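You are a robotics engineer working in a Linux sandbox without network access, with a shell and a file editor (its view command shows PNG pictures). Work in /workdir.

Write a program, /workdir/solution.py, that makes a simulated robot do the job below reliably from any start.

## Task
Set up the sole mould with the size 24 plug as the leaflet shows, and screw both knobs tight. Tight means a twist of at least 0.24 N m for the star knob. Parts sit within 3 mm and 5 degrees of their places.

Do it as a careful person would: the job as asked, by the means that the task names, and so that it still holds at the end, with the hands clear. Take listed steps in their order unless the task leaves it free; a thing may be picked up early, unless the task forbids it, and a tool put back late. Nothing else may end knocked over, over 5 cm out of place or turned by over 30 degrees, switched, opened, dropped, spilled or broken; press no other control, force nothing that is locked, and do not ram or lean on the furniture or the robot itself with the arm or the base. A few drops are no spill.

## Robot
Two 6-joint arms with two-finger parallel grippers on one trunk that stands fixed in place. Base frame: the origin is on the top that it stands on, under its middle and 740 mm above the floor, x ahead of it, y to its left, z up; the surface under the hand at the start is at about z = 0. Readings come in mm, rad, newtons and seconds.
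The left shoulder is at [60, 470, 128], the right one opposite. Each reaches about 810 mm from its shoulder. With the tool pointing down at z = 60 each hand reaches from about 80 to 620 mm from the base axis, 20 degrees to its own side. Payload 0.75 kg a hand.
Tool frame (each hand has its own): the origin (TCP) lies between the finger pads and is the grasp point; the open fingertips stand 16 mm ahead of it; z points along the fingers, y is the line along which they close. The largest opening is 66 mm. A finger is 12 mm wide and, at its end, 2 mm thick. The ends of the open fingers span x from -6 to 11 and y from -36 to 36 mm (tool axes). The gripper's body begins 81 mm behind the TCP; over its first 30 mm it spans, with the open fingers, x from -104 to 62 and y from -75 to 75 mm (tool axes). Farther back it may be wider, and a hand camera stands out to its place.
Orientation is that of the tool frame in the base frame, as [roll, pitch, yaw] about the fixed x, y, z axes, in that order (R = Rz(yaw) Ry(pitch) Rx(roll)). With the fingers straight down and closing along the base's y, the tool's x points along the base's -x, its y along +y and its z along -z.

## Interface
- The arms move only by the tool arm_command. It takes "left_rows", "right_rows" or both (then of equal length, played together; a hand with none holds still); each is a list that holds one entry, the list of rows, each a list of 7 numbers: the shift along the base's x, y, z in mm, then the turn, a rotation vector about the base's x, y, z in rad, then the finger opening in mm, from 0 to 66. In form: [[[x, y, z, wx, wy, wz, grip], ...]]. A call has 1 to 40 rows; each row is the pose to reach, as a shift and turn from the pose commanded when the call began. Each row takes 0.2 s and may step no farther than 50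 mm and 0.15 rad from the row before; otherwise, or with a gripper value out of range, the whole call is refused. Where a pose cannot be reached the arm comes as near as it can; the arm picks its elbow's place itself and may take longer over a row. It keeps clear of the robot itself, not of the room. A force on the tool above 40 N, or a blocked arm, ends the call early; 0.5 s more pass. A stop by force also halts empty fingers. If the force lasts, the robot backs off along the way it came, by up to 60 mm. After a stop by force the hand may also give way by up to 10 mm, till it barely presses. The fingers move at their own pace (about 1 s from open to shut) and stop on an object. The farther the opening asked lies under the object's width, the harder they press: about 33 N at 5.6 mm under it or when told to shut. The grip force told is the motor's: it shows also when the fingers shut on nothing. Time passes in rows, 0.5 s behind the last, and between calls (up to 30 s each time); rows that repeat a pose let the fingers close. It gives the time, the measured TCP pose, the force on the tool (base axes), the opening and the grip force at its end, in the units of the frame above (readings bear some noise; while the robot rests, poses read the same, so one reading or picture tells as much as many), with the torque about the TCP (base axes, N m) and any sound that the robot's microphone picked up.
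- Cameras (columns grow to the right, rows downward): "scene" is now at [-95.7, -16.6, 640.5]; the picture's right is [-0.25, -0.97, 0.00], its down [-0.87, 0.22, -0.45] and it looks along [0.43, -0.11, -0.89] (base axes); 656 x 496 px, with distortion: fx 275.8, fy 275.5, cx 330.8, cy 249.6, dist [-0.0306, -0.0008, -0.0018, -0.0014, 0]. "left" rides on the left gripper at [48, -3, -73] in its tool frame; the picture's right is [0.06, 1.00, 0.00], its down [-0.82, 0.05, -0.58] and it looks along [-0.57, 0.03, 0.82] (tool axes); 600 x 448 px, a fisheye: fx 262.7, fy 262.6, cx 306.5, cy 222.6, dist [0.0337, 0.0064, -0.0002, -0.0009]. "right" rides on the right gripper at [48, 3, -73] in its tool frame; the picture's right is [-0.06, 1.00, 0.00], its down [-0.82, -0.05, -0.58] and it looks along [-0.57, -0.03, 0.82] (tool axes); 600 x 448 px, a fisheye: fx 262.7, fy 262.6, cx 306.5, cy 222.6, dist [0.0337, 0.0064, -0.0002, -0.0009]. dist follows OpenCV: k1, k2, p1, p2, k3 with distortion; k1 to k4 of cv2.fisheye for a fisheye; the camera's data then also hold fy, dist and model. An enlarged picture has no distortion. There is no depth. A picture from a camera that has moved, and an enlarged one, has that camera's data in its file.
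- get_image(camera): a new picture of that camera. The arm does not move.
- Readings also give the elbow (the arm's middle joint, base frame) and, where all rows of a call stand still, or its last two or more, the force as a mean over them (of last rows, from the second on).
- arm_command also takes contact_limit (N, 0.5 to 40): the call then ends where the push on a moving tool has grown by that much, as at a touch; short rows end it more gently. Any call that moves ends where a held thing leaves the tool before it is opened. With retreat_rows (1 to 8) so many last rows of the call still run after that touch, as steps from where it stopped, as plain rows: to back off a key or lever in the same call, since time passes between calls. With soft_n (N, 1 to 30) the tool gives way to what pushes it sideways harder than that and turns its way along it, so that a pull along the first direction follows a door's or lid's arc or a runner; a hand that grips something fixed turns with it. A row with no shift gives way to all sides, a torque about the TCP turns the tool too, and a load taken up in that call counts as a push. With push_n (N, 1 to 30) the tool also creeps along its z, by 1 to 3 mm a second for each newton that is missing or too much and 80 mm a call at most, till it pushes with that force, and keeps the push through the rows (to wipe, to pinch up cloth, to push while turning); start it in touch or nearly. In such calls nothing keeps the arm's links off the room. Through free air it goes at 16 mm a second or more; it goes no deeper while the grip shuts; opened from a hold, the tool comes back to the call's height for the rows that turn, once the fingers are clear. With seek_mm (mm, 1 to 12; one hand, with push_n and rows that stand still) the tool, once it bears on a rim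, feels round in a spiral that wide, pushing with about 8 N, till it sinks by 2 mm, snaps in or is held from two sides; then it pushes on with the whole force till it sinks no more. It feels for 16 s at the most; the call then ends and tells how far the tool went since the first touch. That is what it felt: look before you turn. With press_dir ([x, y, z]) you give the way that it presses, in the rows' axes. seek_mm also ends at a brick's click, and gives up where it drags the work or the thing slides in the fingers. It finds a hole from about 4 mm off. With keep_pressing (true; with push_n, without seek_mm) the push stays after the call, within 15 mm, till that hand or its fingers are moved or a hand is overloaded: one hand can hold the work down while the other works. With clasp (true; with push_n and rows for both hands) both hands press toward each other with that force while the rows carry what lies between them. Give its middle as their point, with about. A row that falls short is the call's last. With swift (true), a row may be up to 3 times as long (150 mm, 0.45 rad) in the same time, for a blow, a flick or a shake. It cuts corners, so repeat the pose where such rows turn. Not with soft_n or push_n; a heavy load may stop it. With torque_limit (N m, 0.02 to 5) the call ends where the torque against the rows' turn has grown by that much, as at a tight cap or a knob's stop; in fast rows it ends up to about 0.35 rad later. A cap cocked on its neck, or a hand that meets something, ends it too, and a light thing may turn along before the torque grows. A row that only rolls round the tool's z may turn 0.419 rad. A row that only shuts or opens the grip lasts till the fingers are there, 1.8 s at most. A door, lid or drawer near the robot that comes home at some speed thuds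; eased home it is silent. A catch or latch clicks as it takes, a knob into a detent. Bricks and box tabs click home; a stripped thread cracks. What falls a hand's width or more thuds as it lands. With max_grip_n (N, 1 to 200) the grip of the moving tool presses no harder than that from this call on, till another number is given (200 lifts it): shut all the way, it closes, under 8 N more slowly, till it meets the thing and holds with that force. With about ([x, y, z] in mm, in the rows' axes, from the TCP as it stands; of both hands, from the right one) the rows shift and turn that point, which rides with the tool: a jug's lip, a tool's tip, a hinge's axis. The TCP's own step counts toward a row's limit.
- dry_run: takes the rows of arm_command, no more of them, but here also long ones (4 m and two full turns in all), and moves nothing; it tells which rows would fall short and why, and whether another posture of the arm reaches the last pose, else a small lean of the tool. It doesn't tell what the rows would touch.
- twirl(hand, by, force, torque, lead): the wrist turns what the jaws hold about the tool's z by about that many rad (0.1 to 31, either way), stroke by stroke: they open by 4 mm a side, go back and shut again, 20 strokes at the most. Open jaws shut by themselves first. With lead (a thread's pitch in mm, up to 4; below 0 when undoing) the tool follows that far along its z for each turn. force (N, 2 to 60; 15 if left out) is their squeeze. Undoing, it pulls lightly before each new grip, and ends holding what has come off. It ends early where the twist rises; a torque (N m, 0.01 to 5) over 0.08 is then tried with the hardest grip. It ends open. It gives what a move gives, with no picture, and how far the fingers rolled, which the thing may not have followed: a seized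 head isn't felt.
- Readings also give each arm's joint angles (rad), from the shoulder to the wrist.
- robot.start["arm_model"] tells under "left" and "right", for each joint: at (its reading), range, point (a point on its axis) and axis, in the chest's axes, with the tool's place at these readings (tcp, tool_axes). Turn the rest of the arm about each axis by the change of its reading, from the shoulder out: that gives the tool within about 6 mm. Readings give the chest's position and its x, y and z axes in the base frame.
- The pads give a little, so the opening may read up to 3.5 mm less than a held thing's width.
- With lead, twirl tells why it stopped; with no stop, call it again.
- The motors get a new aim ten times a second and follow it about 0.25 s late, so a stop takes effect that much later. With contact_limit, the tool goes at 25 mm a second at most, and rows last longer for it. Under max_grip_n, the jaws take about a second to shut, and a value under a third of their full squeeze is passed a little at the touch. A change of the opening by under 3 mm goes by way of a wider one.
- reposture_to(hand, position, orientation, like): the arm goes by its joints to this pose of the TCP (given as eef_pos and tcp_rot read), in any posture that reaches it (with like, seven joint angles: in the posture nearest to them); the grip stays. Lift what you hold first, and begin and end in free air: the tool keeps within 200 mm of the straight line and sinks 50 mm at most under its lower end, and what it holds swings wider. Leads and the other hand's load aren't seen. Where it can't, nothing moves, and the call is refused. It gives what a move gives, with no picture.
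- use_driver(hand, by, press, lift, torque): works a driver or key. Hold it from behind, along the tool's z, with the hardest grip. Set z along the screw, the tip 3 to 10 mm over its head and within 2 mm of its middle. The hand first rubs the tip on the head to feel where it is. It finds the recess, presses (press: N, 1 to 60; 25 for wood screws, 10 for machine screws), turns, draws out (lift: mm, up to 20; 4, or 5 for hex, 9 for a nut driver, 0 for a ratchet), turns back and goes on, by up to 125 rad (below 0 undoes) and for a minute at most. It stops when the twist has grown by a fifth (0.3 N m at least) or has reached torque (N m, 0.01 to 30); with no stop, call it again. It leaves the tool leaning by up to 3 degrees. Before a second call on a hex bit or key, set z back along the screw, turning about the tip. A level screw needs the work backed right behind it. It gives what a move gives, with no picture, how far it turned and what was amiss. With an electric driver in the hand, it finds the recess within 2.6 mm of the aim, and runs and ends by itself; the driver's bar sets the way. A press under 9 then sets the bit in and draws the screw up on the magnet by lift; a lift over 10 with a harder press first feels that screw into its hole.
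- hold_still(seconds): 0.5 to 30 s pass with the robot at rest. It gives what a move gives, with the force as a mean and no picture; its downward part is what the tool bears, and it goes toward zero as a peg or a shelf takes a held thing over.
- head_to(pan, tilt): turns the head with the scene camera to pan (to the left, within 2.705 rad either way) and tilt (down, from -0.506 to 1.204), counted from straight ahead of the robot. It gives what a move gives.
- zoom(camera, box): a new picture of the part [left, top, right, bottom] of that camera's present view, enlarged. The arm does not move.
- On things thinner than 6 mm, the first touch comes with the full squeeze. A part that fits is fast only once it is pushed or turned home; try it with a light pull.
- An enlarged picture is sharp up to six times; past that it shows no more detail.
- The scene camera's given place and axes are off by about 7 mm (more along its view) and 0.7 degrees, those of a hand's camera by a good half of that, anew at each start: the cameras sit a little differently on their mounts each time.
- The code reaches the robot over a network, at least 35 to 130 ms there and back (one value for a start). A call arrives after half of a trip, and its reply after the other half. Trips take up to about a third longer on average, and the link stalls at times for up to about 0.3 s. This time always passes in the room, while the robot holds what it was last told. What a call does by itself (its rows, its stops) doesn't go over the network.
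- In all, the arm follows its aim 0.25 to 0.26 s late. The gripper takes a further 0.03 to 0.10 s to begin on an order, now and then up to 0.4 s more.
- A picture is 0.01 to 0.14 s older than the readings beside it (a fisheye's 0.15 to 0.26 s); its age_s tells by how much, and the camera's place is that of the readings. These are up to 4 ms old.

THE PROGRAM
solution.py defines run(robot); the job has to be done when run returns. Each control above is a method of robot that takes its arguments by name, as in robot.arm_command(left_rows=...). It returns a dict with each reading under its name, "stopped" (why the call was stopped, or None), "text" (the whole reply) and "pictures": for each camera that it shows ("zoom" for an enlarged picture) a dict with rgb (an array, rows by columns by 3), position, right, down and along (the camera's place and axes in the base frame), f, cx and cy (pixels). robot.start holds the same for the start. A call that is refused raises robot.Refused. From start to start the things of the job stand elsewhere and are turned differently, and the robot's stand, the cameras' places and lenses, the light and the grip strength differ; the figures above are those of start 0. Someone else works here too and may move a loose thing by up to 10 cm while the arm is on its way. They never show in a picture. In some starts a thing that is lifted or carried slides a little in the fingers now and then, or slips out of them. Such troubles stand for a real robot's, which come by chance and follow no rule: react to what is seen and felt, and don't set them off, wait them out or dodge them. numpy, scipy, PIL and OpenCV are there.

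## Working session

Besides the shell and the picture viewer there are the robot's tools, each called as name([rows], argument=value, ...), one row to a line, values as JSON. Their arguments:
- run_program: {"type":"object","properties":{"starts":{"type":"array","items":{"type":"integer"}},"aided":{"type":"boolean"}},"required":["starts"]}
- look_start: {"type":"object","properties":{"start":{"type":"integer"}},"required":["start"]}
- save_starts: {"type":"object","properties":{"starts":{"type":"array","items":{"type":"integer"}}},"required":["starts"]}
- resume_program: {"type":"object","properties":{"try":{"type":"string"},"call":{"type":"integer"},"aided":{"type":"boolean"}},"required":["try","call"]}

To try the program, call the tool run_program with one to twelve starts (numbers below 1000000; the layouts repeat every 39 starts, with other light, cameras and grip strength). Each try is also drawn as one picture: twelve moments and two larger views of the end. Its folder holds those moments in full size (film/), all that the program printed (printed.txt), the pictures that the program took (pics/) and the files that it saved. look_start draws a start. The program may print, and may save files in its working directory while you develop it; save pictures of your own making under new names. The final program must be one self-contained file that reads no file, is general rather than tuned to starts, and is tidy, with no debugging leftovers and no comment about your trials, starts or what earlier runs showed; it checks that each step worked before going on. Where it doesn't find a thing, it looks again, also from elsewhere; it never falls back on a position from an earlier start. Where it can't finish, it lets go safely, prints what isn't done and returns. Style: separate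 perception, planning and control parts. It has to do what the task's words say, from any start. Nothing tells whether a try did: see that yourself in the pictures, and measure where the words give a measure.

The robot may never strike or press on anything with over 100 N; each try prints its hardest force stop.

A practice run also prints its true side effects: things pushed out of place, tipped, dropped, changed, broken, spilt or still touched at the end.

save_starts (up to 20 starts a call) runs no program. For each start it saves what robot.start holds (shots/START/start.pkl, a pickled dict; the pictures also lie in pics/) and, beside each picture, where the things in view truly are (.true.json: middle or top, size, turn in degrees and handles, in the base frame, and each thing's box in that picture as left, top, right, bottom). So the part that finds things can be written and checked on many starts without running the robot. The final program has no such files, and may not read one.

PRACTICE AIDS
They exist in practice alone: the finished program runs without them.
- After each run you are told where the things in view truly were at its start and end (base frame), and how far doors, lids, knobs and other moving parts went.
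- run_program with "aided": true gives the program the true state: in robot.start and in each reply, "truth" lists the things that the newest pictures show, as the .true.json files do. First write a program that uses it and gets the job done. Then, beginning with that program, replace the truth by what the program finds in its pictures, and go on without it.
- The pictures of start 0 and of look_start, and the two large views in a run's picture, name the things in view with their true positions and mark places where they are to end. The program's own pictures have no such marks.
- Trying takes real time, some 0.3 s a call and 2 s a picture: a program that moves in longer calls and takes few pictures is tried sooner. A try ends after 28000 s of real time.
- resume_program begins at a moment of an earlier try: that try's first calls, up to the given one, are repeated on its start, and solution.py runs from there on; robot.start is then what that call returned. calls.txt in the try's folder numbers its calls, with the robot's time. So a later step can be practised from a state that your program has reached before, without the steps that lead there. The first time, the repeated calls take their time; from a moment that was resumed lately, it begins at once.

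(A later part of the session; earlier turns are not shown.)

```bash
cd /workdir; cat src/33_search.py src/35_fingers.py src/38_calibration.py src/45_eye.py
```

```text
# ---- Searching ----

RANDOM = np.random.default_rng(0)


def edge_field(colours):
    """Each pixel's edge as a vector at twice the angle of its normal, of length one where the edge is clear."""
    dx, dy = cv2.Sobel(colours, cv2.CV_32F, 1, 0) / 8, cv2.Sobel(colours, cv2.CV_32F, 0, 1) / 8
    field = np.dstack([(dx * dx - dy * dy).sum(-1), 2 * (dx * dy).sum(-1)])
    size = norm(field)
    strength = np.clip((np.sqrt(size) / (40 + colours.mean(-1)) - 0.015) / 0.07, 0, 1)
    return field * (strength / (size + 1e-6))[..., None]


def doubled(normals):
    x, y = np.moveaxis(normals, -1, 0)
    return np.stack([x * x - y * y, 2 * x * y], -1)


def align(item, view, things, others=(), widen=1.0):
    """Tries many poses of the view or of one thing, spread by its covariance, and moves it to the best."""
    picture = view.pictures[0]
    field = edge_field(picture.smooth) * picture.usable[..., None]
    item.expected = item.pose
    for cov in (item.cov * widen ** 2, item.cov * widen ** 2 / 16):
        traces = traces_of([View([picture], view.pose)], things, list(things) + list(others))
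        if not traces:
            return
        pixels, normals, weights, slopes = (
            np.concatenate([getattr(trace, name) for trace in traces])
            for name in ("pixels", "normals", "weights", "by_view" if item is view else "by_thing"))
        chosen = RANDOM.choice(len(pixels), min(len(pixels), 200), replace=False)
        pixels, slopes = pixels[chosen], slopes[chosen].reshape(-1, 6)
        wanted = doubled(normals[chosen]) * weights[chosen, None] / weights[chosen].sum()
        information = np.linalg.inv(cov + np.diag([1e-4] * 3 + [1e-8] * 3))
        leverage = slopes.T @ slopes / len(chosen)
        stray = np.sqrt(np.trace(leverage @ cov))
        steps = RANDOM.multivariate_normal(np.zeros(6), cov * 1.3, int(np.clip(20 * stray ** 2, 500, 20000)))
        for blur in np.geomspace(np.clip(stray / 8, 1, 5), 0.8, 4):
            blurred = cv2.GaussianBlur(field, (0, 0), blur)
            at = (pixels + (steps @ slopes.T).reshape(len(steps), -1, 2)).astype(np.float32)
            score = cv2.remap(blurred, at, None, cv2.INTER_LINEAR).reshape(len(steps), -1) @ wanted.ravel()
            score -= 0.003 * np.sum(steps @ information * steps, 1)
            best = steps[np.argsort(-score)[:len(steps) // 40]]
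            scatter = np.linalg.inv(4 * information + 4 * leverage / blur ** 2)
            steps = np.r_[best, np.repeat(best, 19, 0)
                          + RANDOM.multivariate_normal(np.zeros(6), scatter, 19 * len(best))]
        item.pose = nudged(item.pose, best[0])


HUES = {"heel": (27, 14), "toe": (212, 20), "plug": (47, 14), "knob": (0, 14)}
TABLE_TINT = np.array([0.78, 1.0, 0.92])


def likeness(colours, kind, table):
    """How well the colours suit a kind of thing, from 0 to 1, in the light that gives the table its colour."""
    colours = (colours * TABLE_TINT / table).astype(np.float32)
    hue, saturation, value = np.moveaxis(cv2.cvtColor(colours, cv2.COLOR_RGB2HSV), -1, 0)
    if kind in HUES:
        middle, width = HUES[kind]
        return np.clip(2.5 - 2 * abs(wrapped(hue - middle, 360)) / width, 0, 1) * np.clip(saturation / 0.1 - 1.5, 0, 1)
    green = (colours[..., 1] - (colours[..., 0] + colours[..., 2]) / 2) / (value + 0.02)
    if kind == "table":
        return np.clip(green / 0.04 - 1, 0, 1) * np.clip(value / 0.1 - 3, 0, 1) * (abs(hue - 155) < 50)
    darkest = {"leaflet": 1.25, "waist": 0.8}.get(kind, 0.3)
    return np.clip(2.4 - green / 0.05, 0, 1) * np.clip(4 - saturation / 0.1, 0, 1) * np.clip((value - darkest) / 0.2, 0, 1)


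def template(prism, yaw, cell, half):
    """The outline's edges and, as a third layer, its inside against the ground around it."""
    steps = cell * np.arange(-half, half + 1)
    depth = prism.depth_at(np.dstack(np.meshgrid(steps, steps)) @ about_z(yaw)[:2, :2])
    band = np.exp(-0.5 * (depth / (0.7 * cell)) ** 2)
    edges = doubled(unit(np.dstack(np.gradient(depth)[::-1]))) * band[..., None] / band.sum()
    inside, around = depth > 1, (depth < -2) & (depth > -9)
    return np.dstack([edges, 0.6 * (inside / inside.sum() - around / around.sum())]).astype(np.float32)


def plane_pixels(view, picture, xs, ys, height):
    points = np.dstack([*np.meshgrid(xs, ys), np.full((len(ys), len(xs)), height)])
    return picture.pixels(carry(inverse(view.pose), points))


def locate(view, picture, kind, middle, reach, cell, table=None, level=0.0, turns=(0, np.pi), apart=25.0):
    """Yields poses of an upright thing within reach of middle and within a range of turns, the best first."""
    prism = SHAPES[kind][0]
    radius = norm(prism.loops[0][0]).max()
    half = int((radius + 9) / cell)
    xs, ys = (centre + cell * np.arange(-count - half, count + half + 1)
              for centre, count in zip(middle, (np.broadcast_to(reach, 2) / cell).astype(int)))
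    pixels = plane_pixels(view, picture, xs, ys, level + prism.top)
    colours = picture.colours(pixels)
    layers = np.dstack([edge_field(colours), 0 * colours[..., 0] if table is None else likeness(colours, kind, table)])
    layers = (layers * picture.shows(pixels)[..., None]).astype(np.float32)
    span = min(turns[1], PERIOD.get(kind, 2 * np.pi) / 2)
    yaws = turns[0] + np.linspace(-span, span, int(np.ceil(span * radius / cell)) + 1)
    best, which = np.full((len(ys) - 2 * half, len(xs) - 2 * half), -1, np.float32), 0
    for k, yaw in enumerate(yaws):
        score = cv2.matchTemplate(layers, template(prism, yaw, cell, half), cv2.TM_CCORR)
        best, which = np.maximum(best, score), np.where(score > best, k, which)
    while best.max() > 0.15:
        row, column = np.unravel_index(best.argmax(), best.shape)
        yield flat(xs[column + half], ys[row + half], yaws[which[row, column]], level), float(best.max())
        cv2.circle(best, (int(column), int(row)), int(apart / cell), 0, -1)


def read_plug(view, picture, plug):
    """How well the plug's top matches each size's digits, and the yaw at which they stand upright."""
    steps = np.arange(-8, 8.01, 0.2)
    face = np.dstack([*np.meshgrid(steps, steps), np.full((len(steps),) * 2, plug.shape[0].top)])
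    light = np.log(10 + picture.colours(picture.pixels(carry(inverse(view.pose) @ plug.pose, face)))[..., :2].mean(-1))
    ink = cv2.morphologyEx(light, cv2.MORPH_BLACKHAT, cv2.getStructuringElement(cv2.MORPH_ELLIPSE, (13, 13)))
    ink = np.minimum(ink, np.percentile(ink, 95)) * (norm(face[..., :2]) < 7.2)
    results = {}
    for size in PLUG_SIZES:
        tries = []
        for angle in np.radians(np.arange(0, 360, 3)):
            stamp = np.zeros((71, 71), np.uint8)
            strokes = [np.rint((np.array(DIGITS[digit]) @ about_z(angle)[:2, :2].T * 5 + 35) * 16).astype(np.int32)
                       for digit in divmod(size, 10)]
            cv2.polylines(stamp, strokes, False, 255, 3, cv2.LINE_AA, 4)
            stamp = cv2.GaussianBlur(stamp.astype(np.float32), (0, 0), 1.3)
            tries.append((cv2.matchTemplate(ink, stamp, cv2.TM_CCOEFF_NORMED).max(), yaw_of(plug.pose) + angle))
        results[size] = max(tries)
    return results


# ---- The fingers as the hand's camera sees them, in the tool's frame; y counts outward from the pad. ----

FINGER_EDGES = [((7.35, -0.05, 16.0), (-2.3, -0.1, 16.0)),
                ((-2.3, -0.1, 16.0), (-20.65, 5.0, -35.0)),
                ((7.35, 2.0, 16.0), (13.1, 13.9, -12.0))]
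FINGER_HULLS = [[(7.4, 0, 16), (-2.3, 0, 16), (7.4, 2, 16), (15, 18, -21), (-28, 7, -56), (-28, 10, -81),
                 (12, 30, -40), (5, 12, -81)],
                [(13, 18, -19), (17, 20, -36), (17, 43, -36), (24, 45, -50), (26, 43, -70), (-20, 45, -81),
                 (0, 45, -30), (-22, 14, -81), (25, 25, -70)]]


def finger_points(points, opening, side):
    points = np.array(points, float)
    points[..., 1] = side * (points[..., 1] + opening / 2)
    return points


class FingerOutline:
    """Stands in for a prism: the straight edges that outline both fingertips."""

    def __init__(self, opening):
        rows = []
        for side in (-1, 1):
            for start, end in finger_points(FINGER_EDGES, opening, side):
                share = np.linspace(0.12, 0.9, 24)[:, None]
                rows.append(np.c_[start + share * (end - start), np.tile([*unit(end - start), 1.0], (24, 1))])
        self.rows = np.concatenate(rows)

    def edge_points(self, eye, spacing):
        return self.rows

    def depth_at(self, points):
        return np.zeros(len(points))

    def hides(self, points, eye, margin):
        return np.zeros(len(points), bool)


def mask_rim(picture):
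    """Leaves out the dark corners of a fisheye picture."""
    if picture.model == "fisheye":
        columns, rows = np.meshgrid(np.arange(picture.size[0]), np.arange(picture.size[1]))
        picture.usable[np.hypot(columns - picture.centre[0], rows - picture.centre[1]) > 1.1 * picture.focal[0]] = 0


def mask_fingers(picture, mount, opening):
    cover = np.zeros_like(picture.usable)
    for side in (-1, 1):
        for hull in FINGER_HULLS:
            corners = carry(inverse(mount), finger_points(hull, opening, side))
            corners = corners[:, None, None] + np.linspace(0, 1, 7)[:, None] * (corners - corners[:, None])[:, :, None]
            corners = corners.reshape(-1, 3)
            pixels = picture.pixels(corners[corners[:, 2] > (-99 if picture.model == "fisheye" else 8)])
            cv2.fillConvexPoly(cover, cv2.convexHull(np.rint(pixels).astype(np.int32)), 1)
    picture.usable[cv2.dilate(cover, np.ones((7, 7), np.uint8)) > 0] = 0


def find_mount(pictures, nominal, opening):
    """Where the camera truly sits in the tool's frame, from the fingertips in its pictures."""
    fingers = Thing("plug", frame())
    fingers.shape = [FingerOutline(opening)]
    axes = nominal[:3, :3]
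    spread = np.zeros((6, 6))
    spread[:3, :3] = axes @ np.diag([4.0, 4.0, 8.0]) ** 2 @ axes.T
    spread[3:, 3:] = np.eye(3) * 0.005 ** 2
    view = View(pictures, nominal, spread)
    for size in (1.0, 0.3):
        traces = traces_of([view], [fingers], ())
        steps = size * grid(np.arange(-9, 9.1, 0.6), np.arange(-9, 9.1, 0.6), np.arange(-15, 15.1, 1.0)) @ axes.T
        score = sweep(traces, [trace.by_view[..., :3] for trace in traces], steps, reach=90)
        view.pose = shifted(view.pose, steps[score.argmax()])
    fit([view], [fingers])
    return view.pose, support([view], [fingers])[0]


# ---- Where the hands truly are ----

class Calibration:
    """Learns from the hand camera's sightings how the true tool pose differs from the one that is read.

    The unknowns: an offset for each joint, the sag of shoulder, elbow and wrist, the place and turn of
    the arm's foot, the lengths of the links, and a small shift and turn of the tool.
    """

    SPREAD = np.array([0.02, 0.015, 0.02, 0.06, 0.06, 0.05] + [0.015, 0.015, 0.01] + [10, 10, 1.5, 0.003, 0.003, 0.015]
                      + [1.5, 1.5, 1.5, 1.5] + [0.7, 0.3, 0.7, 0.005, 0.005, 0.005])
    PLAY = np.array([0.0015, 0.001, 0.0015, 0.003, 0.003, 0.004])

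    def __init__(self, arm):
        self.arm = arm
        self.values = np.zeros(len(self.SPREAD))
        self.cov = np.diag(self.SPREAD ** 2)
        self.seen_at, self.remainder = np.zeros(6), np.zeros(6)

    def model(self, joints):
        """The true tool pose, its derivative by the unknowns and that by the joints."""
        pose, points, axes = self.arm.chain(joints)
        masses = ((points[1] + points[2]) / 2, (points[2] + points[3]) / 2, points[3] + 100 * pose[:3, 2])
        loads = [sum(axes[k] @ np.cross(mass - points[k], -UP) for mass in masses[first:]) / scale
                 for k, first, scale in ((1, 0, 1000), (2, 1, 450), (4, 2, 100))]
        sag = np.eye(6)[:, [1, 2, 4]] * loads
        pose, points, axes = self.arm.chain(joints + self.values[:6] + sag @ self.values[6:9])
        by_joints = np.r_[np.cross(axes, pose[:3, 3] - points).T, axes.T]
        foot = np.eye(6)
        foot[:3, 3:] = np.cross(np.eye(3), pose[:3, 3] - self.arm.shoulder).T
        links = np.zeros((6, 4))
        links[:3] = np.array([unit(points[2] - points[1]), axes[3], axes[1], pose[:3, 2]]).T
        rigid = np.c_[foot, links, np.kron(np.eye(2), pose[:3, :3])]
        return nudged(pose, rigid @ self.values[9:]), np.c_[by_joints, by_joints @ sag, rigid], by_joints

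    def pose(self, joints):
        """The true tool pose; near the last sighting it holds what the model could not explain there."""
        return nudged(self.model(joints)[0], np.exp(-np.sum((joints - self.seen_at) ** 2) / 0.2) * self.remainder)

    def rough_joints(self, pose):
        return self.arm.joints(shifted(pose, -self.values[9:12])) - self.values[:6]

    def believe(self, joints):
        pose, slope, by_joints = self.model(joints)
        return Belief(pose, slope @ self.cov @ slope.T + (by_joints * self.PLAY ** 2) @ by_joints.T)

    def learn(self, joints, seen):
        """Takes in what a picture made of believe(joints)."""
        before = self.believe(joints)
        gain = self.cov @ self.model(joints)[1].T @ np.linalg.inv(before.cov)
        self.values = self.values + gain @ difference(seen.pose, before.pose)
        self.cov = self.cov - gain @ (before.cov - seen.cov) @ gain.T + np.diag((0.015 * self.SPREAD) ** 2)
        self.seen_at, self.remainder = joints, difference(seen.pose, self.model(joints)[0])


def moved_by(belief, offset):
    """The belief about a frame that rides on the given one."""
    pose = belief.pose @ offset
    lever = np.eye(6)
    lever[:3, 3:] = np.cross(np.eye(3), pose[:3, 3] - belief.place).T
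    return Belief(pose, lever @ belief.cov @ lever.T)


# ---- The hands' cameras ----

def tool_reading(reply, side):
    return frame(Rotation.from_euler("xyz", reply[side + "_tcp_rot"]).as_matrix(), reply[side + "_eef_pos"])


def mask_held(picture, mount, held):
    cover = np.zeros_like(picture.usable)
    for prism in held.shape:
        for height in np.linspace(prism.bottom, prism.top, 8):
            loops = [picture.pixels(carry(inverse(mount) @ held.pose, np.c_[loop[::2], np.full(len(loop[::2]), height)]))
                     for loop, _, _ in prism.loops]
            cv2.fillPoly(cover, [np.rint(np.clip(loop, -9000, 9000)).astype(np.int32) for loop in loops], 1)
    picture.usable[cv2.dilate(cover, np.ones((7, 7), np.uint8)) > 0] = 0


class Eye:
    """A hand's camera: tells where the hand, what it holds and the things around it truly are."""

    def __init__(self, robot, side, calibration):
        self.robot, self.side, self.calibration = robot, side, calibration
        self.nominal = inverse(tool_reading(robot.start, side)) @ Picture(robot.start["pictures"][side]).reported
        self.mount = None

    def find_mount(self, opening):
        """Measures the camera's place against the open fingers; tells whether their edges were clear."""
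        sight = Sight(self.robot, self.side)
        sight.pose = self.nominal
        picture = sight.enlarge(np.array([2.5, 0, 8]), 50)
        mount, share = find_mount([picture], self.nominal, opening)
        DEBUG and print("mount", self.side, round(share, 2), difference(mount, self.nominal)[:3].round(1))
        if share > 0.6:
            self.mount = mount
        return share > 0.6

    def take(self, opening, focus=None):
        """Pictures from where the calibration puts the camera; focus is a ball to enlarge."""
        sight = Sight(self.robot, self.side)
        sight.joints = self.calibration.arm.joints(sight.pose @ inverse(self.nominal))
        sight.pose = self.calibration.pose(sight.joints) @ self.mount
        sight.pictures += [picture for picture in [focus and sight.enlarge(*focus)] if picture]
        for picture in sight.pictures:
            mask_fingers(picture, self.mount, opening)
        return sight

    def measure_held(self, sight, held):
        """Refines the pose of a held thing in the tool's frame; returns the share of its edges that were met."""
        view = View(sight.pictures, self.mount)
        before, cov = held.pose, held.cov
        for widen in (1, 3):
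            held.pose, held.cov = before, cov * widen ** 2
            align(held, view, [held])
            fit([view], [held], reaches=(3, 2, 2, 1.5, 1.5))
            share = support([view], [held])[0]
            if share > 0.6:
                break
        if share < 0.45:
            held.pose, held.cov = before, cov
        for picture in sight.pictures:
            mask_held(picture, self.mount, held)
        return share

    def settle(self, sight, things):
        """Finds the camera's true pose from the things in view, and moves those a little that may have shifted.

        Returns for each thing the share of its edges that were met, or None if the view made no sense.
        """
        poses, covs, known = [thing.pose for thing in things], [thing.cov for thing in things], self.calibration.cov
        for widen in (1, 1, 3, 8):
            self.calibration.cov = known if widen == 1 else known + np.diag((0.03 * widen * Calibration.SPREAD) ** 2)
            prior = moved_by(self.calibration.believe(sight.joints), self.mount)
            sight.pose, sight.cov = prior.pose, prior.cov
            align(sight, sight, things, widen=1.3)
            fit([sight], things, reaches=(4, 3, 2, 2, 1.5, 1.5))
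            shares = {thing: support([sight], [thing], things) for thing in things}
            met = sum(count for share, count in shares.values() if share > 0.55)
            DEBUG and print("  settle", widen, (difference(sight.pose, prior.pose) * [1, 1, 1, 57, 57, 57]).round(1),
                            " ".join("%s %.2f/%d" % (t.kind, s, c) for t, (s, c) in shares.items() if c > 15))
            sound = met >= max(30, 0.4 * sum(count for _, count in shares.values()))
            for thing, pose, cov in zip(things, poses, covs):
                if not sound or shares[thing][0] < 0.55:
                    thing.pose, thing.cov = pose, cov
            if sound:
                self.calibration.learn(sight.joints, moved_by(sight, inverse(self.mount)))
                return {thing: share if count >= 12 else 0.0 for thing, (share, count) in shares.items()}
        self.calibration.cov = known
        return None
```

```bash
cd /workdir; cat src/40_scene.py src/50_plan.py
```

```text
# ---- The things on the table ----

SEARCH_CELLS = {"ring": 4, "top": 4, "mould": 4, "leaflet": 5, "heel": 3, "toe": 3, "waist": 2.5, "knob": 2.5,
                "plug": 2, "tin": 3}
COUNTS = {"knob": 2, "plug": 3}
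TABLE_MIDDLE, TABLE_REACH = (320, 0), (420, 700)
CAMERA_SPREAD = (7, 7, 10, 0.012, 0.012, 0.012)


def lying(kind, shift, yaw):
    """The covariance of a thing that lies flat."""
    return np.diag(np.array([shift, shift, 0, 0, 0, yaw if PERIOD.get(kind, 1) else 0], float) ** 2)


def overlaps(thing, other):
    """Whether the middle of one lies in the other, seen from above."""
    return any(prism.depth_at(carry(inverse(b.pose), a.place)) > 0 or norm((a.place - b.place)[:2]) < 14
               for a, b in ((thing, other), (other, thing)) for prism in b.shape[:2])


class Sight(View):
    """What one camera sees from where it is now."""

    def __init__(self, robot, camera):
        self.robot, self.camera = robot, camera
        picture = Picture(robot.get_image(camera=camera)["pictures"][camera])
        mask_rim(picture)
        super().__init__([picture], picture.reported)

    def enlarge(self, place, radius):
        """An enlarged picture of a ball, or None if that is out of view."""
        wide, middle = self.pictures[0], carry(inverse(self.pose), place)
        pixel = wide.pixels(middle)
        if not wide.shows(pixel):
            return None
        half = np.array([wide.size[0] / wide.size[1] if self.camera == "scene" else 1, 1])
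        half = half * max(wide.size[1] / 12, radius * wide.focal[0] / (middle[2] if self.camera == "scene" else norm(middle)))
        half = np.minimum(half, wide.size / 2 - 1)
        pixel = np.clip(pixel, half, wide.size - half)
        box = [int(round(value)) for value in (*(pixel - half), *(pixel + half))]
        return Picture(self.robot.zoom(camera=self.camera, box=box)["pictures"]["zoom"])

    def table_colour(self):
        pixels = plane_pixels(self, self.pictures[0], np.arange(60, 520, 10), np.arange(-450, 450, 10), 0)
        colours = self.pictures[0].colours(pixels)[self.pictures[0].shows(pixels)]
        return np.median(colours[colours[:, 1] > 1.05 * colours[:, 0]], 0)


class Scene:
    """Where the things are."""

    def __init__(self, robot):
        self.robot = robot
        self.things = []
        self.body = [Thing("pole", frame())] + [
            Thing("foot", flat(*Kinematics(robot.start, side).shoulder[:2])) for side in SIDES]
        self.mount = self.sight = self.table = None

    def all(self, kind):
        return [thing for thing in self.things if thing.kind == kind]

    def besides(self, *things):
        return [thing for thing in self.things if thing not in things]

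    @property
    def mould(self):
        return self.all("mould")[0]

    def overlook(self, pan=0.0, tilt=1.0):
        """Turns the head and takes the scene camera's view."""
        self.robot.head_to(pan=pan, tilt=tilt)
        self.robot.hold_still(seconds=0.5)
        sight = Sight(self.robot, "scene")
        if self.mount is None:
            sight.cov = np.diag(np.square(CAMERA_SPREAD))
        else:
            sight.pose = sight.pose @ self.mount
        return sight

    def survey(self, sight):
        """Finds all things that are not in their seats yet; forgets those that are not where they were."""
        table, pictures = sight.table_colour(), []
        self.things = [thing for thing in self.things if thing.seated or thing.kind == "mould"]
        for kind, cell in SEARCH_CELLS.items():
            turns = (0, 0.8) if kind == "leaflet" else (0, np.pi)
            found = locate(sight, sight.pictures[0], kind, TABLE_MIDDLE, TABLE_REACH, cell, table, turns=turns)
            if kind == "leaflet":
                self.things += self.leaflet_among(sight, found, table)
            for _ in range(12):
                pose, score = next(found, (None, 0)) if len(self.all(kind)) < COUNTS.get(kind, 1) else (None, 0)
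                if score < 0.7:
                    break
                rough = Thing(kind, pose)
                if any(overlaps(rough, other) for other in self.things + self.body):
                    continue
                picture = sight.enlarge(rough.place + 10 * UP, 1.05 * RADIUS[kind] + 15)
                thing = picture and self.examine(sight, picture, rough, table)
                if thing:
                    self.things.append(thing)
                    pictures.append(picture)
        if self.mount is None and self.all("mould"):
            self.level(sight, pictures)
        self.sight, self.table = sight, table

    def bare(self, points):
        """The share of points on the table where the last survey saw nothing but the table."""
        picture = self.sight.pictures[0]
        pixels = picture.pixels(carry(inverse(self.sight.pose), points))[None]
        return np.mean(likeness(picture.colours(pixels), "table", self.table) > 0.3)

    def leaflet_among(self, sight, found, table):
        """Of the strips that may be its foot, takes the one with paper above it and the table before it."""
        picture, across = sight.pictures[0], np.linspace(-200, 200, 30)
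        paper = np.stack([np.c_[np.full(30, 0.57 * z - 12), across, np.full(30, z)] for z in range(10, 260, 10)])
        ground = np.stack([np.c_[np.full(30, x), across, np.zeros(30)] for x in range(-60, -20, 10)])

        def share(pose, points, kind):
            pixels = picture.pixels(carry(inverse(sight.pose) @ pose, points))
            return np.mean(likeness(picture.colours(pixels), kind, table) * picture.shows(pixels))

        def merit(candidate):
            return candidate[1] + share(candidate[0], paper, "leaflet") + share(candidate[0], ground, "table")

        candidates = [candidate for _, candidate in zip(range(8), found)]
        return [Thing("leaflet", pose) for pose, _ in sorted(candidates, key=merit)[-1:]]

    def examine(self, sight, picture, rough, table):
        """Looks closely at a find; returns the thing if it is what it seemed."""
        kind, results = rough.kind, []
        cell = max(0.6, RADIUS[kind] / 60)
        pose, score = next(locate(sight, picture, kind, rough.place, 10, cell, table), (None, 0))
        if score < 0.6:
            return None
        for flip in (0, np.pi) if kind in LARGE else (0,):
            view = View([picture], sight.pose, sight.cov)
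            thing = Thing(kind, pose @ flat(0, 0, flip), lying(kind, 10, 0.1))
            fit([view], [thing], self.things, reaches=(8, 6, 4, 3, 2, 1.5) if kind in LARGE else (3, 2, 1.5))
            results.append((support([view], [thing], self.things)[0], view, thing))
        share, view, thing = max(results, key=lambda result: result[0])
        DEBUG and print(kind, round(score, 2), np.round([r[0] for r in results], 2))
        if share < 0.5:
            return None
        if kind in LARGE:
            sight.pose, sight.cov = view.pose, view.cov
        if kind == "plug":
            self.read_size(view, picture, thing)
        return thing

    @staticmethod
    def read_size(view, picture, plug):
        """Notes by how much the wanted size fits the plug's digits better than any other, and their yaw."""
        matches = read_plug(view, picture, plug)
        DEBUG and print({k: (round(float(a), 2), round(np.degrees(wrapped(b)))) for k, (a, b) in matches.items()})
        match, yaw = matches.pop(WANTED_SIZE)
        plug.size = match - max(matches.values())[0]
        plug.pose = flat(*plug.place[:2], yaw, plug.place[2])

    def level(self, sight, pictures):
        """Fits the scene camera and all things together, which makes the table level."""
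        view = View(pictures, sight.pose, CAMERA_SPREAD)
        view.expected = sight.pictures[0].reported
        for thing in self.things:
            thing.cov = lying(thing.kind, 20, 0.1)
        fit([view], self.besides(*self.all("leaflet")), self.all("leaflet"), reaches=(6, 4, 3, 2, 1.5, 1.5))
        sight.pose, sight.cov = view.pose, np.zeros((6, 6))
        self.mount = inverse(sight.pictures[0].reported) @ view.pose


# ======================================================================================================
# Planning
# ======================================================================================================

OPEN = 66.0
WALL_Y = -570.0
FINGERTIP = np.array([2.5, 0.0, 16.0])
TILTS = (0, 0.15, -0.15, 0.3, -0.3, 0.45, -0.45, 0.65, -0.65, 0.85, -0.85)

# Where a part may be gripped: middle, heading of the closing line, width, height of the fingertips, cost.
GRIPS = {
    "heel": [((6, 0), np.pi / 2, 48.8, 8.5, 0.0), ((0, 0), 0, 46.6, 8.5, 0.6)],
    "toe": [((-14, 0), np.pi / 2, 61.5, 8.5, 0.0)],
    "waist": [((-3, 0), np.pi / 2, 52.0, 8.5, 0.0), ((0, 0), 0, 41.1, 8.5, 0.0)],
    "plug": [((0, 0), k * np.pi / 9, 17.8, 6.0, 0.0) for k in range(9)],
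    "ring": [((-4, 40.4), np.pi / 2, 29.0, 5.0, 0.0), ((-4, -42.2), np.pi / 2, 25.5, 5.0, 0.0)],
    "top": [((0, 0), np.pi / 2, 21.0, 24.0, 0.0)],
    "knob": [((0, 0), (k + 0.5) * np.pi / 3, 32.5, 12.0, 0.0) for k in range(3)],
}
# Heights above a part's seat: where it meets what guides it, where it is let go, and where it is well clear.
RIM = {"heel": MOULD_TOP - CAVITY_FLOOR, "toe": MOULD_TOP - CAVITY_FLOOR, "waist": INSERT_HEIGHT, "plug": INSERT_HEIGHT,
       "ring": STUD_TOP - MOULD_TOP, "top": STUD_TOP - MOULD_TOP - RING_THICKNESS, "knob": STUD_TOP - PLATES_TOP}
DROP = {"heel": 1.0, "toe": 1.0, "waist": 1.0, "plug": 10.5, "ring": 3.5, "top": 0.0, "knob": 0.0}
RISE = {"ring": 42.0, "top": 30.0}


class Grasp:
    """The tool's pose in a part's frame. The toe is nearly as wide as the jaws, so they slide on from its tip."""

    def __init__(self, kind, middle, heading, width, height, cost, tilt):
        axes = fingers_down(heading + np.pi / 2) @ about_y(tilt)
        tip = np.array([*middle, (height if abs(tilt) < 0.5 or height > 10 else 4) + 4.8 * abs(np.sin(tilt))])
        self.tool = frame(axes, tip - axes @ (FINGERTIP * (0 if kind == "knob" else 1, 1, 1)))
        self.width, self.tilt, self.cost = width, tilt, cost + 1.5 * abs(tilt)
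        self.opening = min(OPEN, width + 16)
        self.entry = shifted(self.tool, (22.0 if kind == "toe" else 0, 0, 0))


GRASPS = {kind: [Grasp(kind, middle, heading + flip, width, height, cost, tilt)
                 for middle, heading, width, height, cost in grips for flip in (0, np.pi) for tilt in TILTS]
          for kind, grips in GRIPS.items()}


def hand_points(opening):
    """Points on the fingers and on the gripper's body, in the tool's frame."""
    z = np.r_[16, 12, 8, 4, 0, -6, -12, -20, -28, -36, -48, -60, -72]
    at, points = [-72, -36, -12, 16], []
    for level, low, high, outer in zip(z, *(np.interp(z, at, values) for values in (
            [-28, -21, -12.4, -2.3], [26, 17, 13.1, 7.4], [43, 43, 14, 2]))):
        points.append(grid(np.linspace(low, high, 4), np.linspace(0, outer, 2 + int(outer / 9)), [level]))
    fingers = [finger_points(np.concatenate(points), opening, side) for side in (-1, 1)]
    body = grid(np.linspace(-104, 62, 12), np.linspace(-75, 75, 11), [-81, -111, -150])
    return np.concatenate(fingers + [body, grid([48, 70], [-18, 18], [-60, -75])])


def part_points(kind):
    """Points all over a part's outside."""
    loop = SHAPES[kind][0].loops[0][0][::12]
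    return np.concatenate([np.c_[loop * share, np.full(len(loop), height)]
                           for share in (1, 0.85, 0.7, 0.5, 0.25) for height in (0, SHAPES[kind][0].top)])


def clearance(points, things):
    """The least distance of the points from the things, up to 12 mm."""
    least, low, high = 12.0, points.min(0), points.max(0)
    for thing in things:
        if norm(np.clip(thing.place, low, high)[:2] - thing.place[:2]) < RADIUS[thing.kind] + 12:
            local = carry(inverse(thing.pose), points)
            for prism in thing.shape:
                near = local[(local[:, 2] < prism.top + 12) & (local[:, 2] > prism.bottom - 12)]
                if len(near):
                    gaps = np.maximum(-prism.depth_at(near), np.maximum(near[:, 2] - prism.top, prism.bottom - near[:, 2]))
                    least = min(least, gaps.min())
    return least


def elbow_room(arm, joints):
    """How far the leaning upper arm keeps from the wall, which may stand right beside the robot."""
    return arm.shoulder[1] + UPPER_ARM[2] * np.sin(joints[1]) * np.sin(arm.sense * joints[0]) - WALL_Y - 30


def approach(tool, rise=22.0):
    """The two poses that lead to a place of work: just above it, and farther back along the fingers."""
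    near = shifted(tool, rise * UP)
    return near, shifted(near, -35 * tool[:3, 2])


class Move:
    """One hand carries a thing to a goal, which is its seat or a place on the table on the way there."""

    def __init__(self, cost, thing, hand, grasp, goal, final):
        self.cost, self.thing, self.hand, self.grasp, self.goal, self.final = cost, thing, hand, grasp, goal, final


class Planner:
    RELAY_COST = 1.6

    def __init__(self, scene, hands):
        self.scene, self.hands = scene, hands

    @staticmethod
    def strain(hand, tool):
        """How awkward a pose is for the arm; infinite where it is out of reach."""
        joints = hand.calibration.rough_joints(tool)
        room = np.minimum(joints - hand.arm.limits[:, 0], hand.arm.limits[:, 1] - joints)
        if joints[2] < 0.48 or room.min() < 0.1 or joints[4] < 0.2 or elbow_room(hand.arm, joints) < 0:
            return np.inf
        return 5 * max(0, 1.0 - joints[2]) ** 2 + 2 * max(0, 0.5 - room[5]) + max(0, 0.7 - joints[4])

    def station(self, hand, grasp, thing, pose, seat=False):
        """The cost of having the hand at a thing that lies at pose."""
        tool = shifted(pose, seat * DROP[thing.kind] * UP) @ grasp.tool
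        stages = [tool, *approach(tool if seat else pose @ grasp.entry, RISE.get(thing.kind, 22.0) if seat else 22.0)]
        cost = max(self.strain(hand, stage) for stage in stages)
        if cost == np.inf or (seat and abs(grasp.tilt) > (0 if thing.kind == "knob" else 0.5)):
            return np.inf
        points, others = hand_points(grasp.opening), self.scene.besides(thing) + self.scene.body
        if seat:
            points = points[points[:, 2] < 10]
        placed = [carry(stage, points) for stage in stages + [pose @ grasp.entry] * (not seat)]
        gap = min(clearance(where, others) for where in placed)
        lowest = placed[0][points[:, 2] < -20, 2].min()
        return cost + grasp.cost / 2 + 0.12 * (12 - min(gap, lowest)) * (not seat or gap < 2.5) if min(
            gap, lowest - 8) > 0.5 else np.inf

    def allowed(self, hand, grasp, pose):
        """Asks the robot whether the arm keeps clear of its own body there, with a little to spare."""
        tool = pose @ grasp.tool
        body = min(self.scene.body, key=lambda part: norm((part.place - tool[:3, 3])[:2]))
        away = (tool[:3, 3] - body.place) * (1, 1, 0)
        if norm(away) > 220:
            return True
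        return hand.can_reach([shifted(tool, 100 * (unit(away) + UP)), approach(tool)[1], shifted(tool, -3 * unit(away))])

    def transfer(self, thing, seats, avoid=()):
        """The best next move that brings a thing toward one of some poses in its seat, or None."""
        picks, places = {}, {}
        for hand in self.hands:
            for grasp in GRASPS[thing.kind]:
                picks[hand, grasp] = self.station(hand, grasp, thing, thing.pose) + avoid.count((hand, grasp))
                places[hand, grasp] = min((self.station(hand, grasp, thing, seat, True), k) for k, seat in enumerate(seats))
        last = min(places, key=places.get)
        options = [(picks[key] + places[key][0], key, seats[places[key][1]]) for key in picks]
        options += [(picks[key] + places[last][0] + self.RELAY_COST, key, None) for key in picks]
        for cost, (hand, grasp), seat in sorted(options, key=lambda option: option[0]):
            if cost < np.inf and self.allowed(hand, grasp, thing.pose):
                goal = self.relay_spot(thing, (hand, grasp), last) if seat is None else seat
                if goal is not None:
                    return Move(cost, thing, hand, grasp, goal, seat is not None)
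        return None

    def relay_spot(self, thing, giver, taker):
        """A free place on the table where one grasp can leave the thing and another can take it up."""
        others = self.scene.besides(thing) + self.scene.body
        outline = part_points(thing.kind)
        outline[:, :2] += 14 * unit(outline[:, :2])
        spots = grid(np.arange(130, 480, 25.0), np.arange(-350, 351, 25.0))
        order = sum(np.maximum(0, abs(norm(spots - hand.arm.shoulder[:2]) - 400) - 90) ** 2 for hand, _ in (giver, taker))
        order = order / 20 + norm(spots - thing.place[:2]) + norm(spots - self.scene.mould.place[:2]) / 2
        order += 3 * np.maximum(0, 190 - norm(spots))
        found = []
        for spot in spots[np.argsort(order)]:
            for change in np.arange(-4, 4) * np.pi / 4:
                pose = flat(*spot, yaw_of(thing.pose) + change)
                points = carry(pose, outline)
                if clearance(points, others) < 11:
                    continue
                cost = sum(self.station(hand, grasp, thing, pose) for hand, grasp in (giver, taker))
                if cost < np.inf:
                    found.append((cost + 0.05 * abs(change) + 0.004 * len(found) + 1 - self.scene.bare(points), pose))
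            if len(found) > 120:
                break
        for _, pose in sorted(found, key=lambda option: option[0])[:20]:
            if self.allowed(*giver, pose) and self.allowed(*taker, pose):
                return pose
        return None

    def route(self, hand, goal):
        """Joint angles that lead the hand, with what it holds, clear of all things to a pose."""
        points = hand_points(max(hand.opening, hand.grip))
        if hand.held:
            points = np.r_[points, carry(hand.held.pose, part_points(hand.held.kind))]
        others = self.scene.things + self.scene.body
        ends = [hand.joints, hand.joints_for(goal)]

        def detour(joints, lift, draw):
            """The posture that is higher and nearer to the middle of the arm's range."""
            pose = hand.arm.pose(joints)
            out = (pose[:3, 3] - hand.arm.shoulder) * (1, 1, 0)
            pose = shifted(pose, lift * UP + np.clip(330 - norm(out), -draw, draw) * unit(out))
            while hand.arm.joints(pose)[2] < 0.45:
                pose = shifted(pose, -5 * unit(out))
            result = hand.arm.joints(pose)
            result[3::2] = np.clip(joints[3::2] + wrapped(result[3::2] - joints[3::2]), -3, 3)
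            return result

        best = (-np.inf, None)
        for lift, draw in ((0, 0), (25, 0), (50, 0), (25, 70), (50, 70), (90, 40), (50, 160), (100, 160), (170, 250)):
            path = [ends[0], *(detour(end, lift, draw) for end in ends if lift), ends[1]]
            gaps = []
            for before, after in zip(path, path[1:]):
                for share in np.linspace(0, 1, 2 + int(abs(after - before) @ (30, 25, 15, 8, 8, 5))):
                    joints = before + share * (after - before)
                    where = carry(hand.calibration.pose(joints), points)
                    gaps.append(min(clearance(where, others), where[:, 2].min() - 10, where[:, 1].min() - WALL_Y,
                                    elbow_room(hand.arm, joints) + 12))
            gap = min(gaps) - min(gaps[0], gaps[-1], 11)
            if not hand.can_follow(path[1:]):
                gap -= 30
            if gap > best[0]:
                best = (gap, path[1:])
            if gap > -0.5:
                break
        DEBUG and best[0] < -0.5 and print("  ROUTE tight", best[0])
        return best[1]
```

```bash
cd /workdir; cat dev/mont.py dev/lib.py; ls runs/020_start11 runs/020_start11/pics | tail -70 | tr '\n' ' '; tail -40 runs/020_start11/printed.txt; tail -5 runs/020_start11/calls.txt
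```

```text
import cv2,numpy as np,sys
def mont(ims,cols,scale=1):
    h=max(i.shape[0] for i in ims); w=max(i.shape[1] for i in ims)
    rows=(len(ims)+cols-1)//cols
    out=np.zeros((rows*h,cols*w,3),np.uint8)
    for k,i in enumerate(ims):
        r,c=divmod(k,cols); out[r*h:r*h+i.shape[0],c*w:c*w+i.shape[1]]=i
    if scale!=1: out=cv2.resize(out,None,fx=scale,fy=scale,interpolation=cv2.INTER_AREA if scale<1 else cv2.INTER_CUBIC)
    return out
if __name__=='__main__':
    out,cols,scale=sys.argv[1],int(sys.argv[2]),float(sys.argv[3])
    ims=[]
    for f in sys.argv[4:]:
        i=cv2.imread(f); cv2.putText(i,'/'.join(f.split('/')[-3:])[-34:],(3,14),0,0.45,(0,255,255),1); ims.append(i)
    cv2.imwrite(out,mont(ims,cols,scale))
import glob,sys,json,pickle,os
for f in sorted(glob.glob('/workdir/src/*.py')): exec(compile(open(f).read(),f,'exec'),globals())
sys.path.insert(0,'/workdir/dev')
from mont import mont
np.set_printoptions(precision=2,suppress=True,linewidth=170)
def pdata(f):
    p=json.load(open(f.replace('.png','.json'))); p['rgb']=cv2.imread(f)[:,:,::-1].copy(); return p
def pic(f): return Picture(pdata(f))
def draw(view,things,k=0,scale=1,others=()):
    p=view.pictures[k];im=cv2.resize(p.rgb[:,:,::-1],None,fx=scale,fy=scale,interpolation=cv2.INTER_CUBIC).copy()
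    for t in traces_of([View([p],view.pose)],things,list(things)+list(others)):
        o,w=t.match(2)
        for uv,a,b in zip(t.pixels,o,w):
            cv2.circle(im,tuple(np.rint(((uv+.5)*scale-.5)*16).astype(int).tolist()),12,(0,255,0) if b>.3 and abs(a)<1.2 else (255,0,255),-1,cv2.LINE_AA,4)
    return im
KIND={'heel':'heel','toe':'toe','waist':'waist','size':'plug','star':'knob','ring':'ring','top':'top'}
def truths(th): return [(KIND[t['name'].split()[0]],flat(*t['centre'][:2],np.radians(t['yaw']))) for t in th if t['name'].split()[0] in KIND]
def mould_truth(th):
    pl=sorted([t['centre'] for t in th if t['name']=='size plug' and t['yaw']==-90]);return flat(pl[0][0]+110,pl[0][1]+310,-np.pi/2)
288_left.json 288_left.png 295_left.json 295_left.png 298_left.json 298_left.png 300_left.json 300_left.png 307_left.json 307_left.png 315_left.json 315_left.png 322_left.json 322_left.png 330_left.json 330_left.png 337_left.json 337_left.png 343_left.json 343_left.png 350_left.json 350_left.png 358_left.json 358_left.png 362_left.json 362_left.png 368_left.json 368_left.png 374_left.json 374_left.png 377_left.json 377_left.png 382_right.json 382_right.png 383_zoom.json 383_zoom.png 384_right.json 384_right.png 387_right.json 387_right.png 391_right.json 391_right.png 394_right.json 394_right.png 396_right.json 396_right.png 402_right.json 402_right.png 408_right.json 408_right.png 411_right.json 411_right.png 418_right.json 418_right.png 425_right.json 425_right.png 433_right.json 433_right.png 440_right.json 440_right.png 445_right.json 445_right.png 446_right.json 446_right.png 453_right.json 453_right.png 454_right.json 454_right.png 457_right.json 457_right.png   held 0.97 [ 0.  0.  0.  0.  0. -0.]
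  settle 1 [0. 0. 0. 0. 0. 0.] 
  settle 1 [0. 0. 0. 0. 0. 0.] 
  settle 3 [0. 0. 0. 0. 0. 0.] 
  settle 8 [0. 0. 0. 0. 0. 0.] 
  hover [-0.3 -0.1 -0.  -0.   0.1  0.1]
    sink 9.5 -7.0
    sink 7.8 -6.6
    sink 7.7 -5.8
    sink 3.8 -5.2
    sink -1.0 -6.5
  held 0.97 [ 0.3  0.1 -0.1  0.1 -0.1 -0. ]
  settle 1 [0. 0. 0. 0. 0. 0.] 
  settle 1 [0. 0. 0. 0. 0. 0.] 
  settle 3 [0. 0. 0. 0. 0. 0.] 
  settle 8 [0. 0. 0. 0. 0. 0.] 
studs [ 0.2 -0.1 12.8  0.3 -0.3  0. ] F [0.2, -0.2, -6.5]
  held 0.97 [-0.2 -0.1  0.  -0.2  0.   0. ]
  settle 1 [0. 0. 0. 0. 0. 0.] 
  settle 1 [0. 0. 0. 0. 0. 0.] 
  settle 3 [0. 0. 0. 0. 0. 0.] 
  settle 8 [0. 0. 0. 0. 0. 0.] 
  hover [-0.3 -0.1  0.4 -0.3  0.1 -0. ]
    sink 11.6 -6.5
    sink 10.3 -5.9
    sink 8.2 -6.9
    sink 3.6 -7.1
    sink 1.9 -6.8
    sink -0.2 -7.1
  held 0.97 [ 0.1 -0.1  0.1 -0.1 -0.  -0. ]
  settle 1 [ 0.1 -0.2 -0.7 -0.1  0.  -0.1] mould 0.67/64
ENTERED [-0.  -0.2  0.1  0.1 -0.   0. ] F [-2.7, -4.4, -7.1]
    sink 0.1 -7.1
  held 0.97 [-0.   0.1  0.   0.2  0.  -0. ]
  settle 1 [ 0.1 -0.1  0.2 -0.  -0.  -0.1] mould 0.78/51
DOWN [-0.1 -0.1  0.6  0.1 -0.2  0. ] F [-2.7, -4.4, -7.1]
  settle 1 [-0.1  0.3  0.   0.1  0.  -0.1] mould 0.86/99 top 0.69/116
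share 0.6896377566396632
RESULT [('heel', [-0.1, 0.9, 0.5]), ('toe', [1.0, 1.6, 0.0]), ('waist', [0.1, 1.4, 0.7]), ('plug', [-0.2, 1.8, 0.0]), ('ring', [-0.3, -0.1, 0.2]), ('top', [-0.3, -0.8, -0.1])]
CHECKPOINT top 410 485.2 590.6
406 586.1 s get_image
407 586.4 s get_image
408 588.0 s arm_command
409 590.6 s arm_command
410 590.7 s get_image
```

```bash
cd /workdir; d=runs/020_start11/pics; python3 dev/mont.py tmp/m.png 3 0.8 $d/394_right.png $d/396_right.png $d/408_right.png $d/411_right.png $d/453_right.png $d/457_right.png; ls runs/020_start11 runs/020_start11/film
```

```text
runs/020_start11:
calls.txt
film
film.png
heel.pkl
pics
plug.pkl
printed.txt
ring.pkl
solution.py
toe.pkl
top.pkl
waist.pkl

runs/020_start11/film:
00_0s.png
01_20s.png
02_59s.png
03_84s.png
04_109s.png
05_138s.png
06_198s.png
07_248s.png
08_310s.png
09_385s.png
10_527s.png
11_591s.png
```

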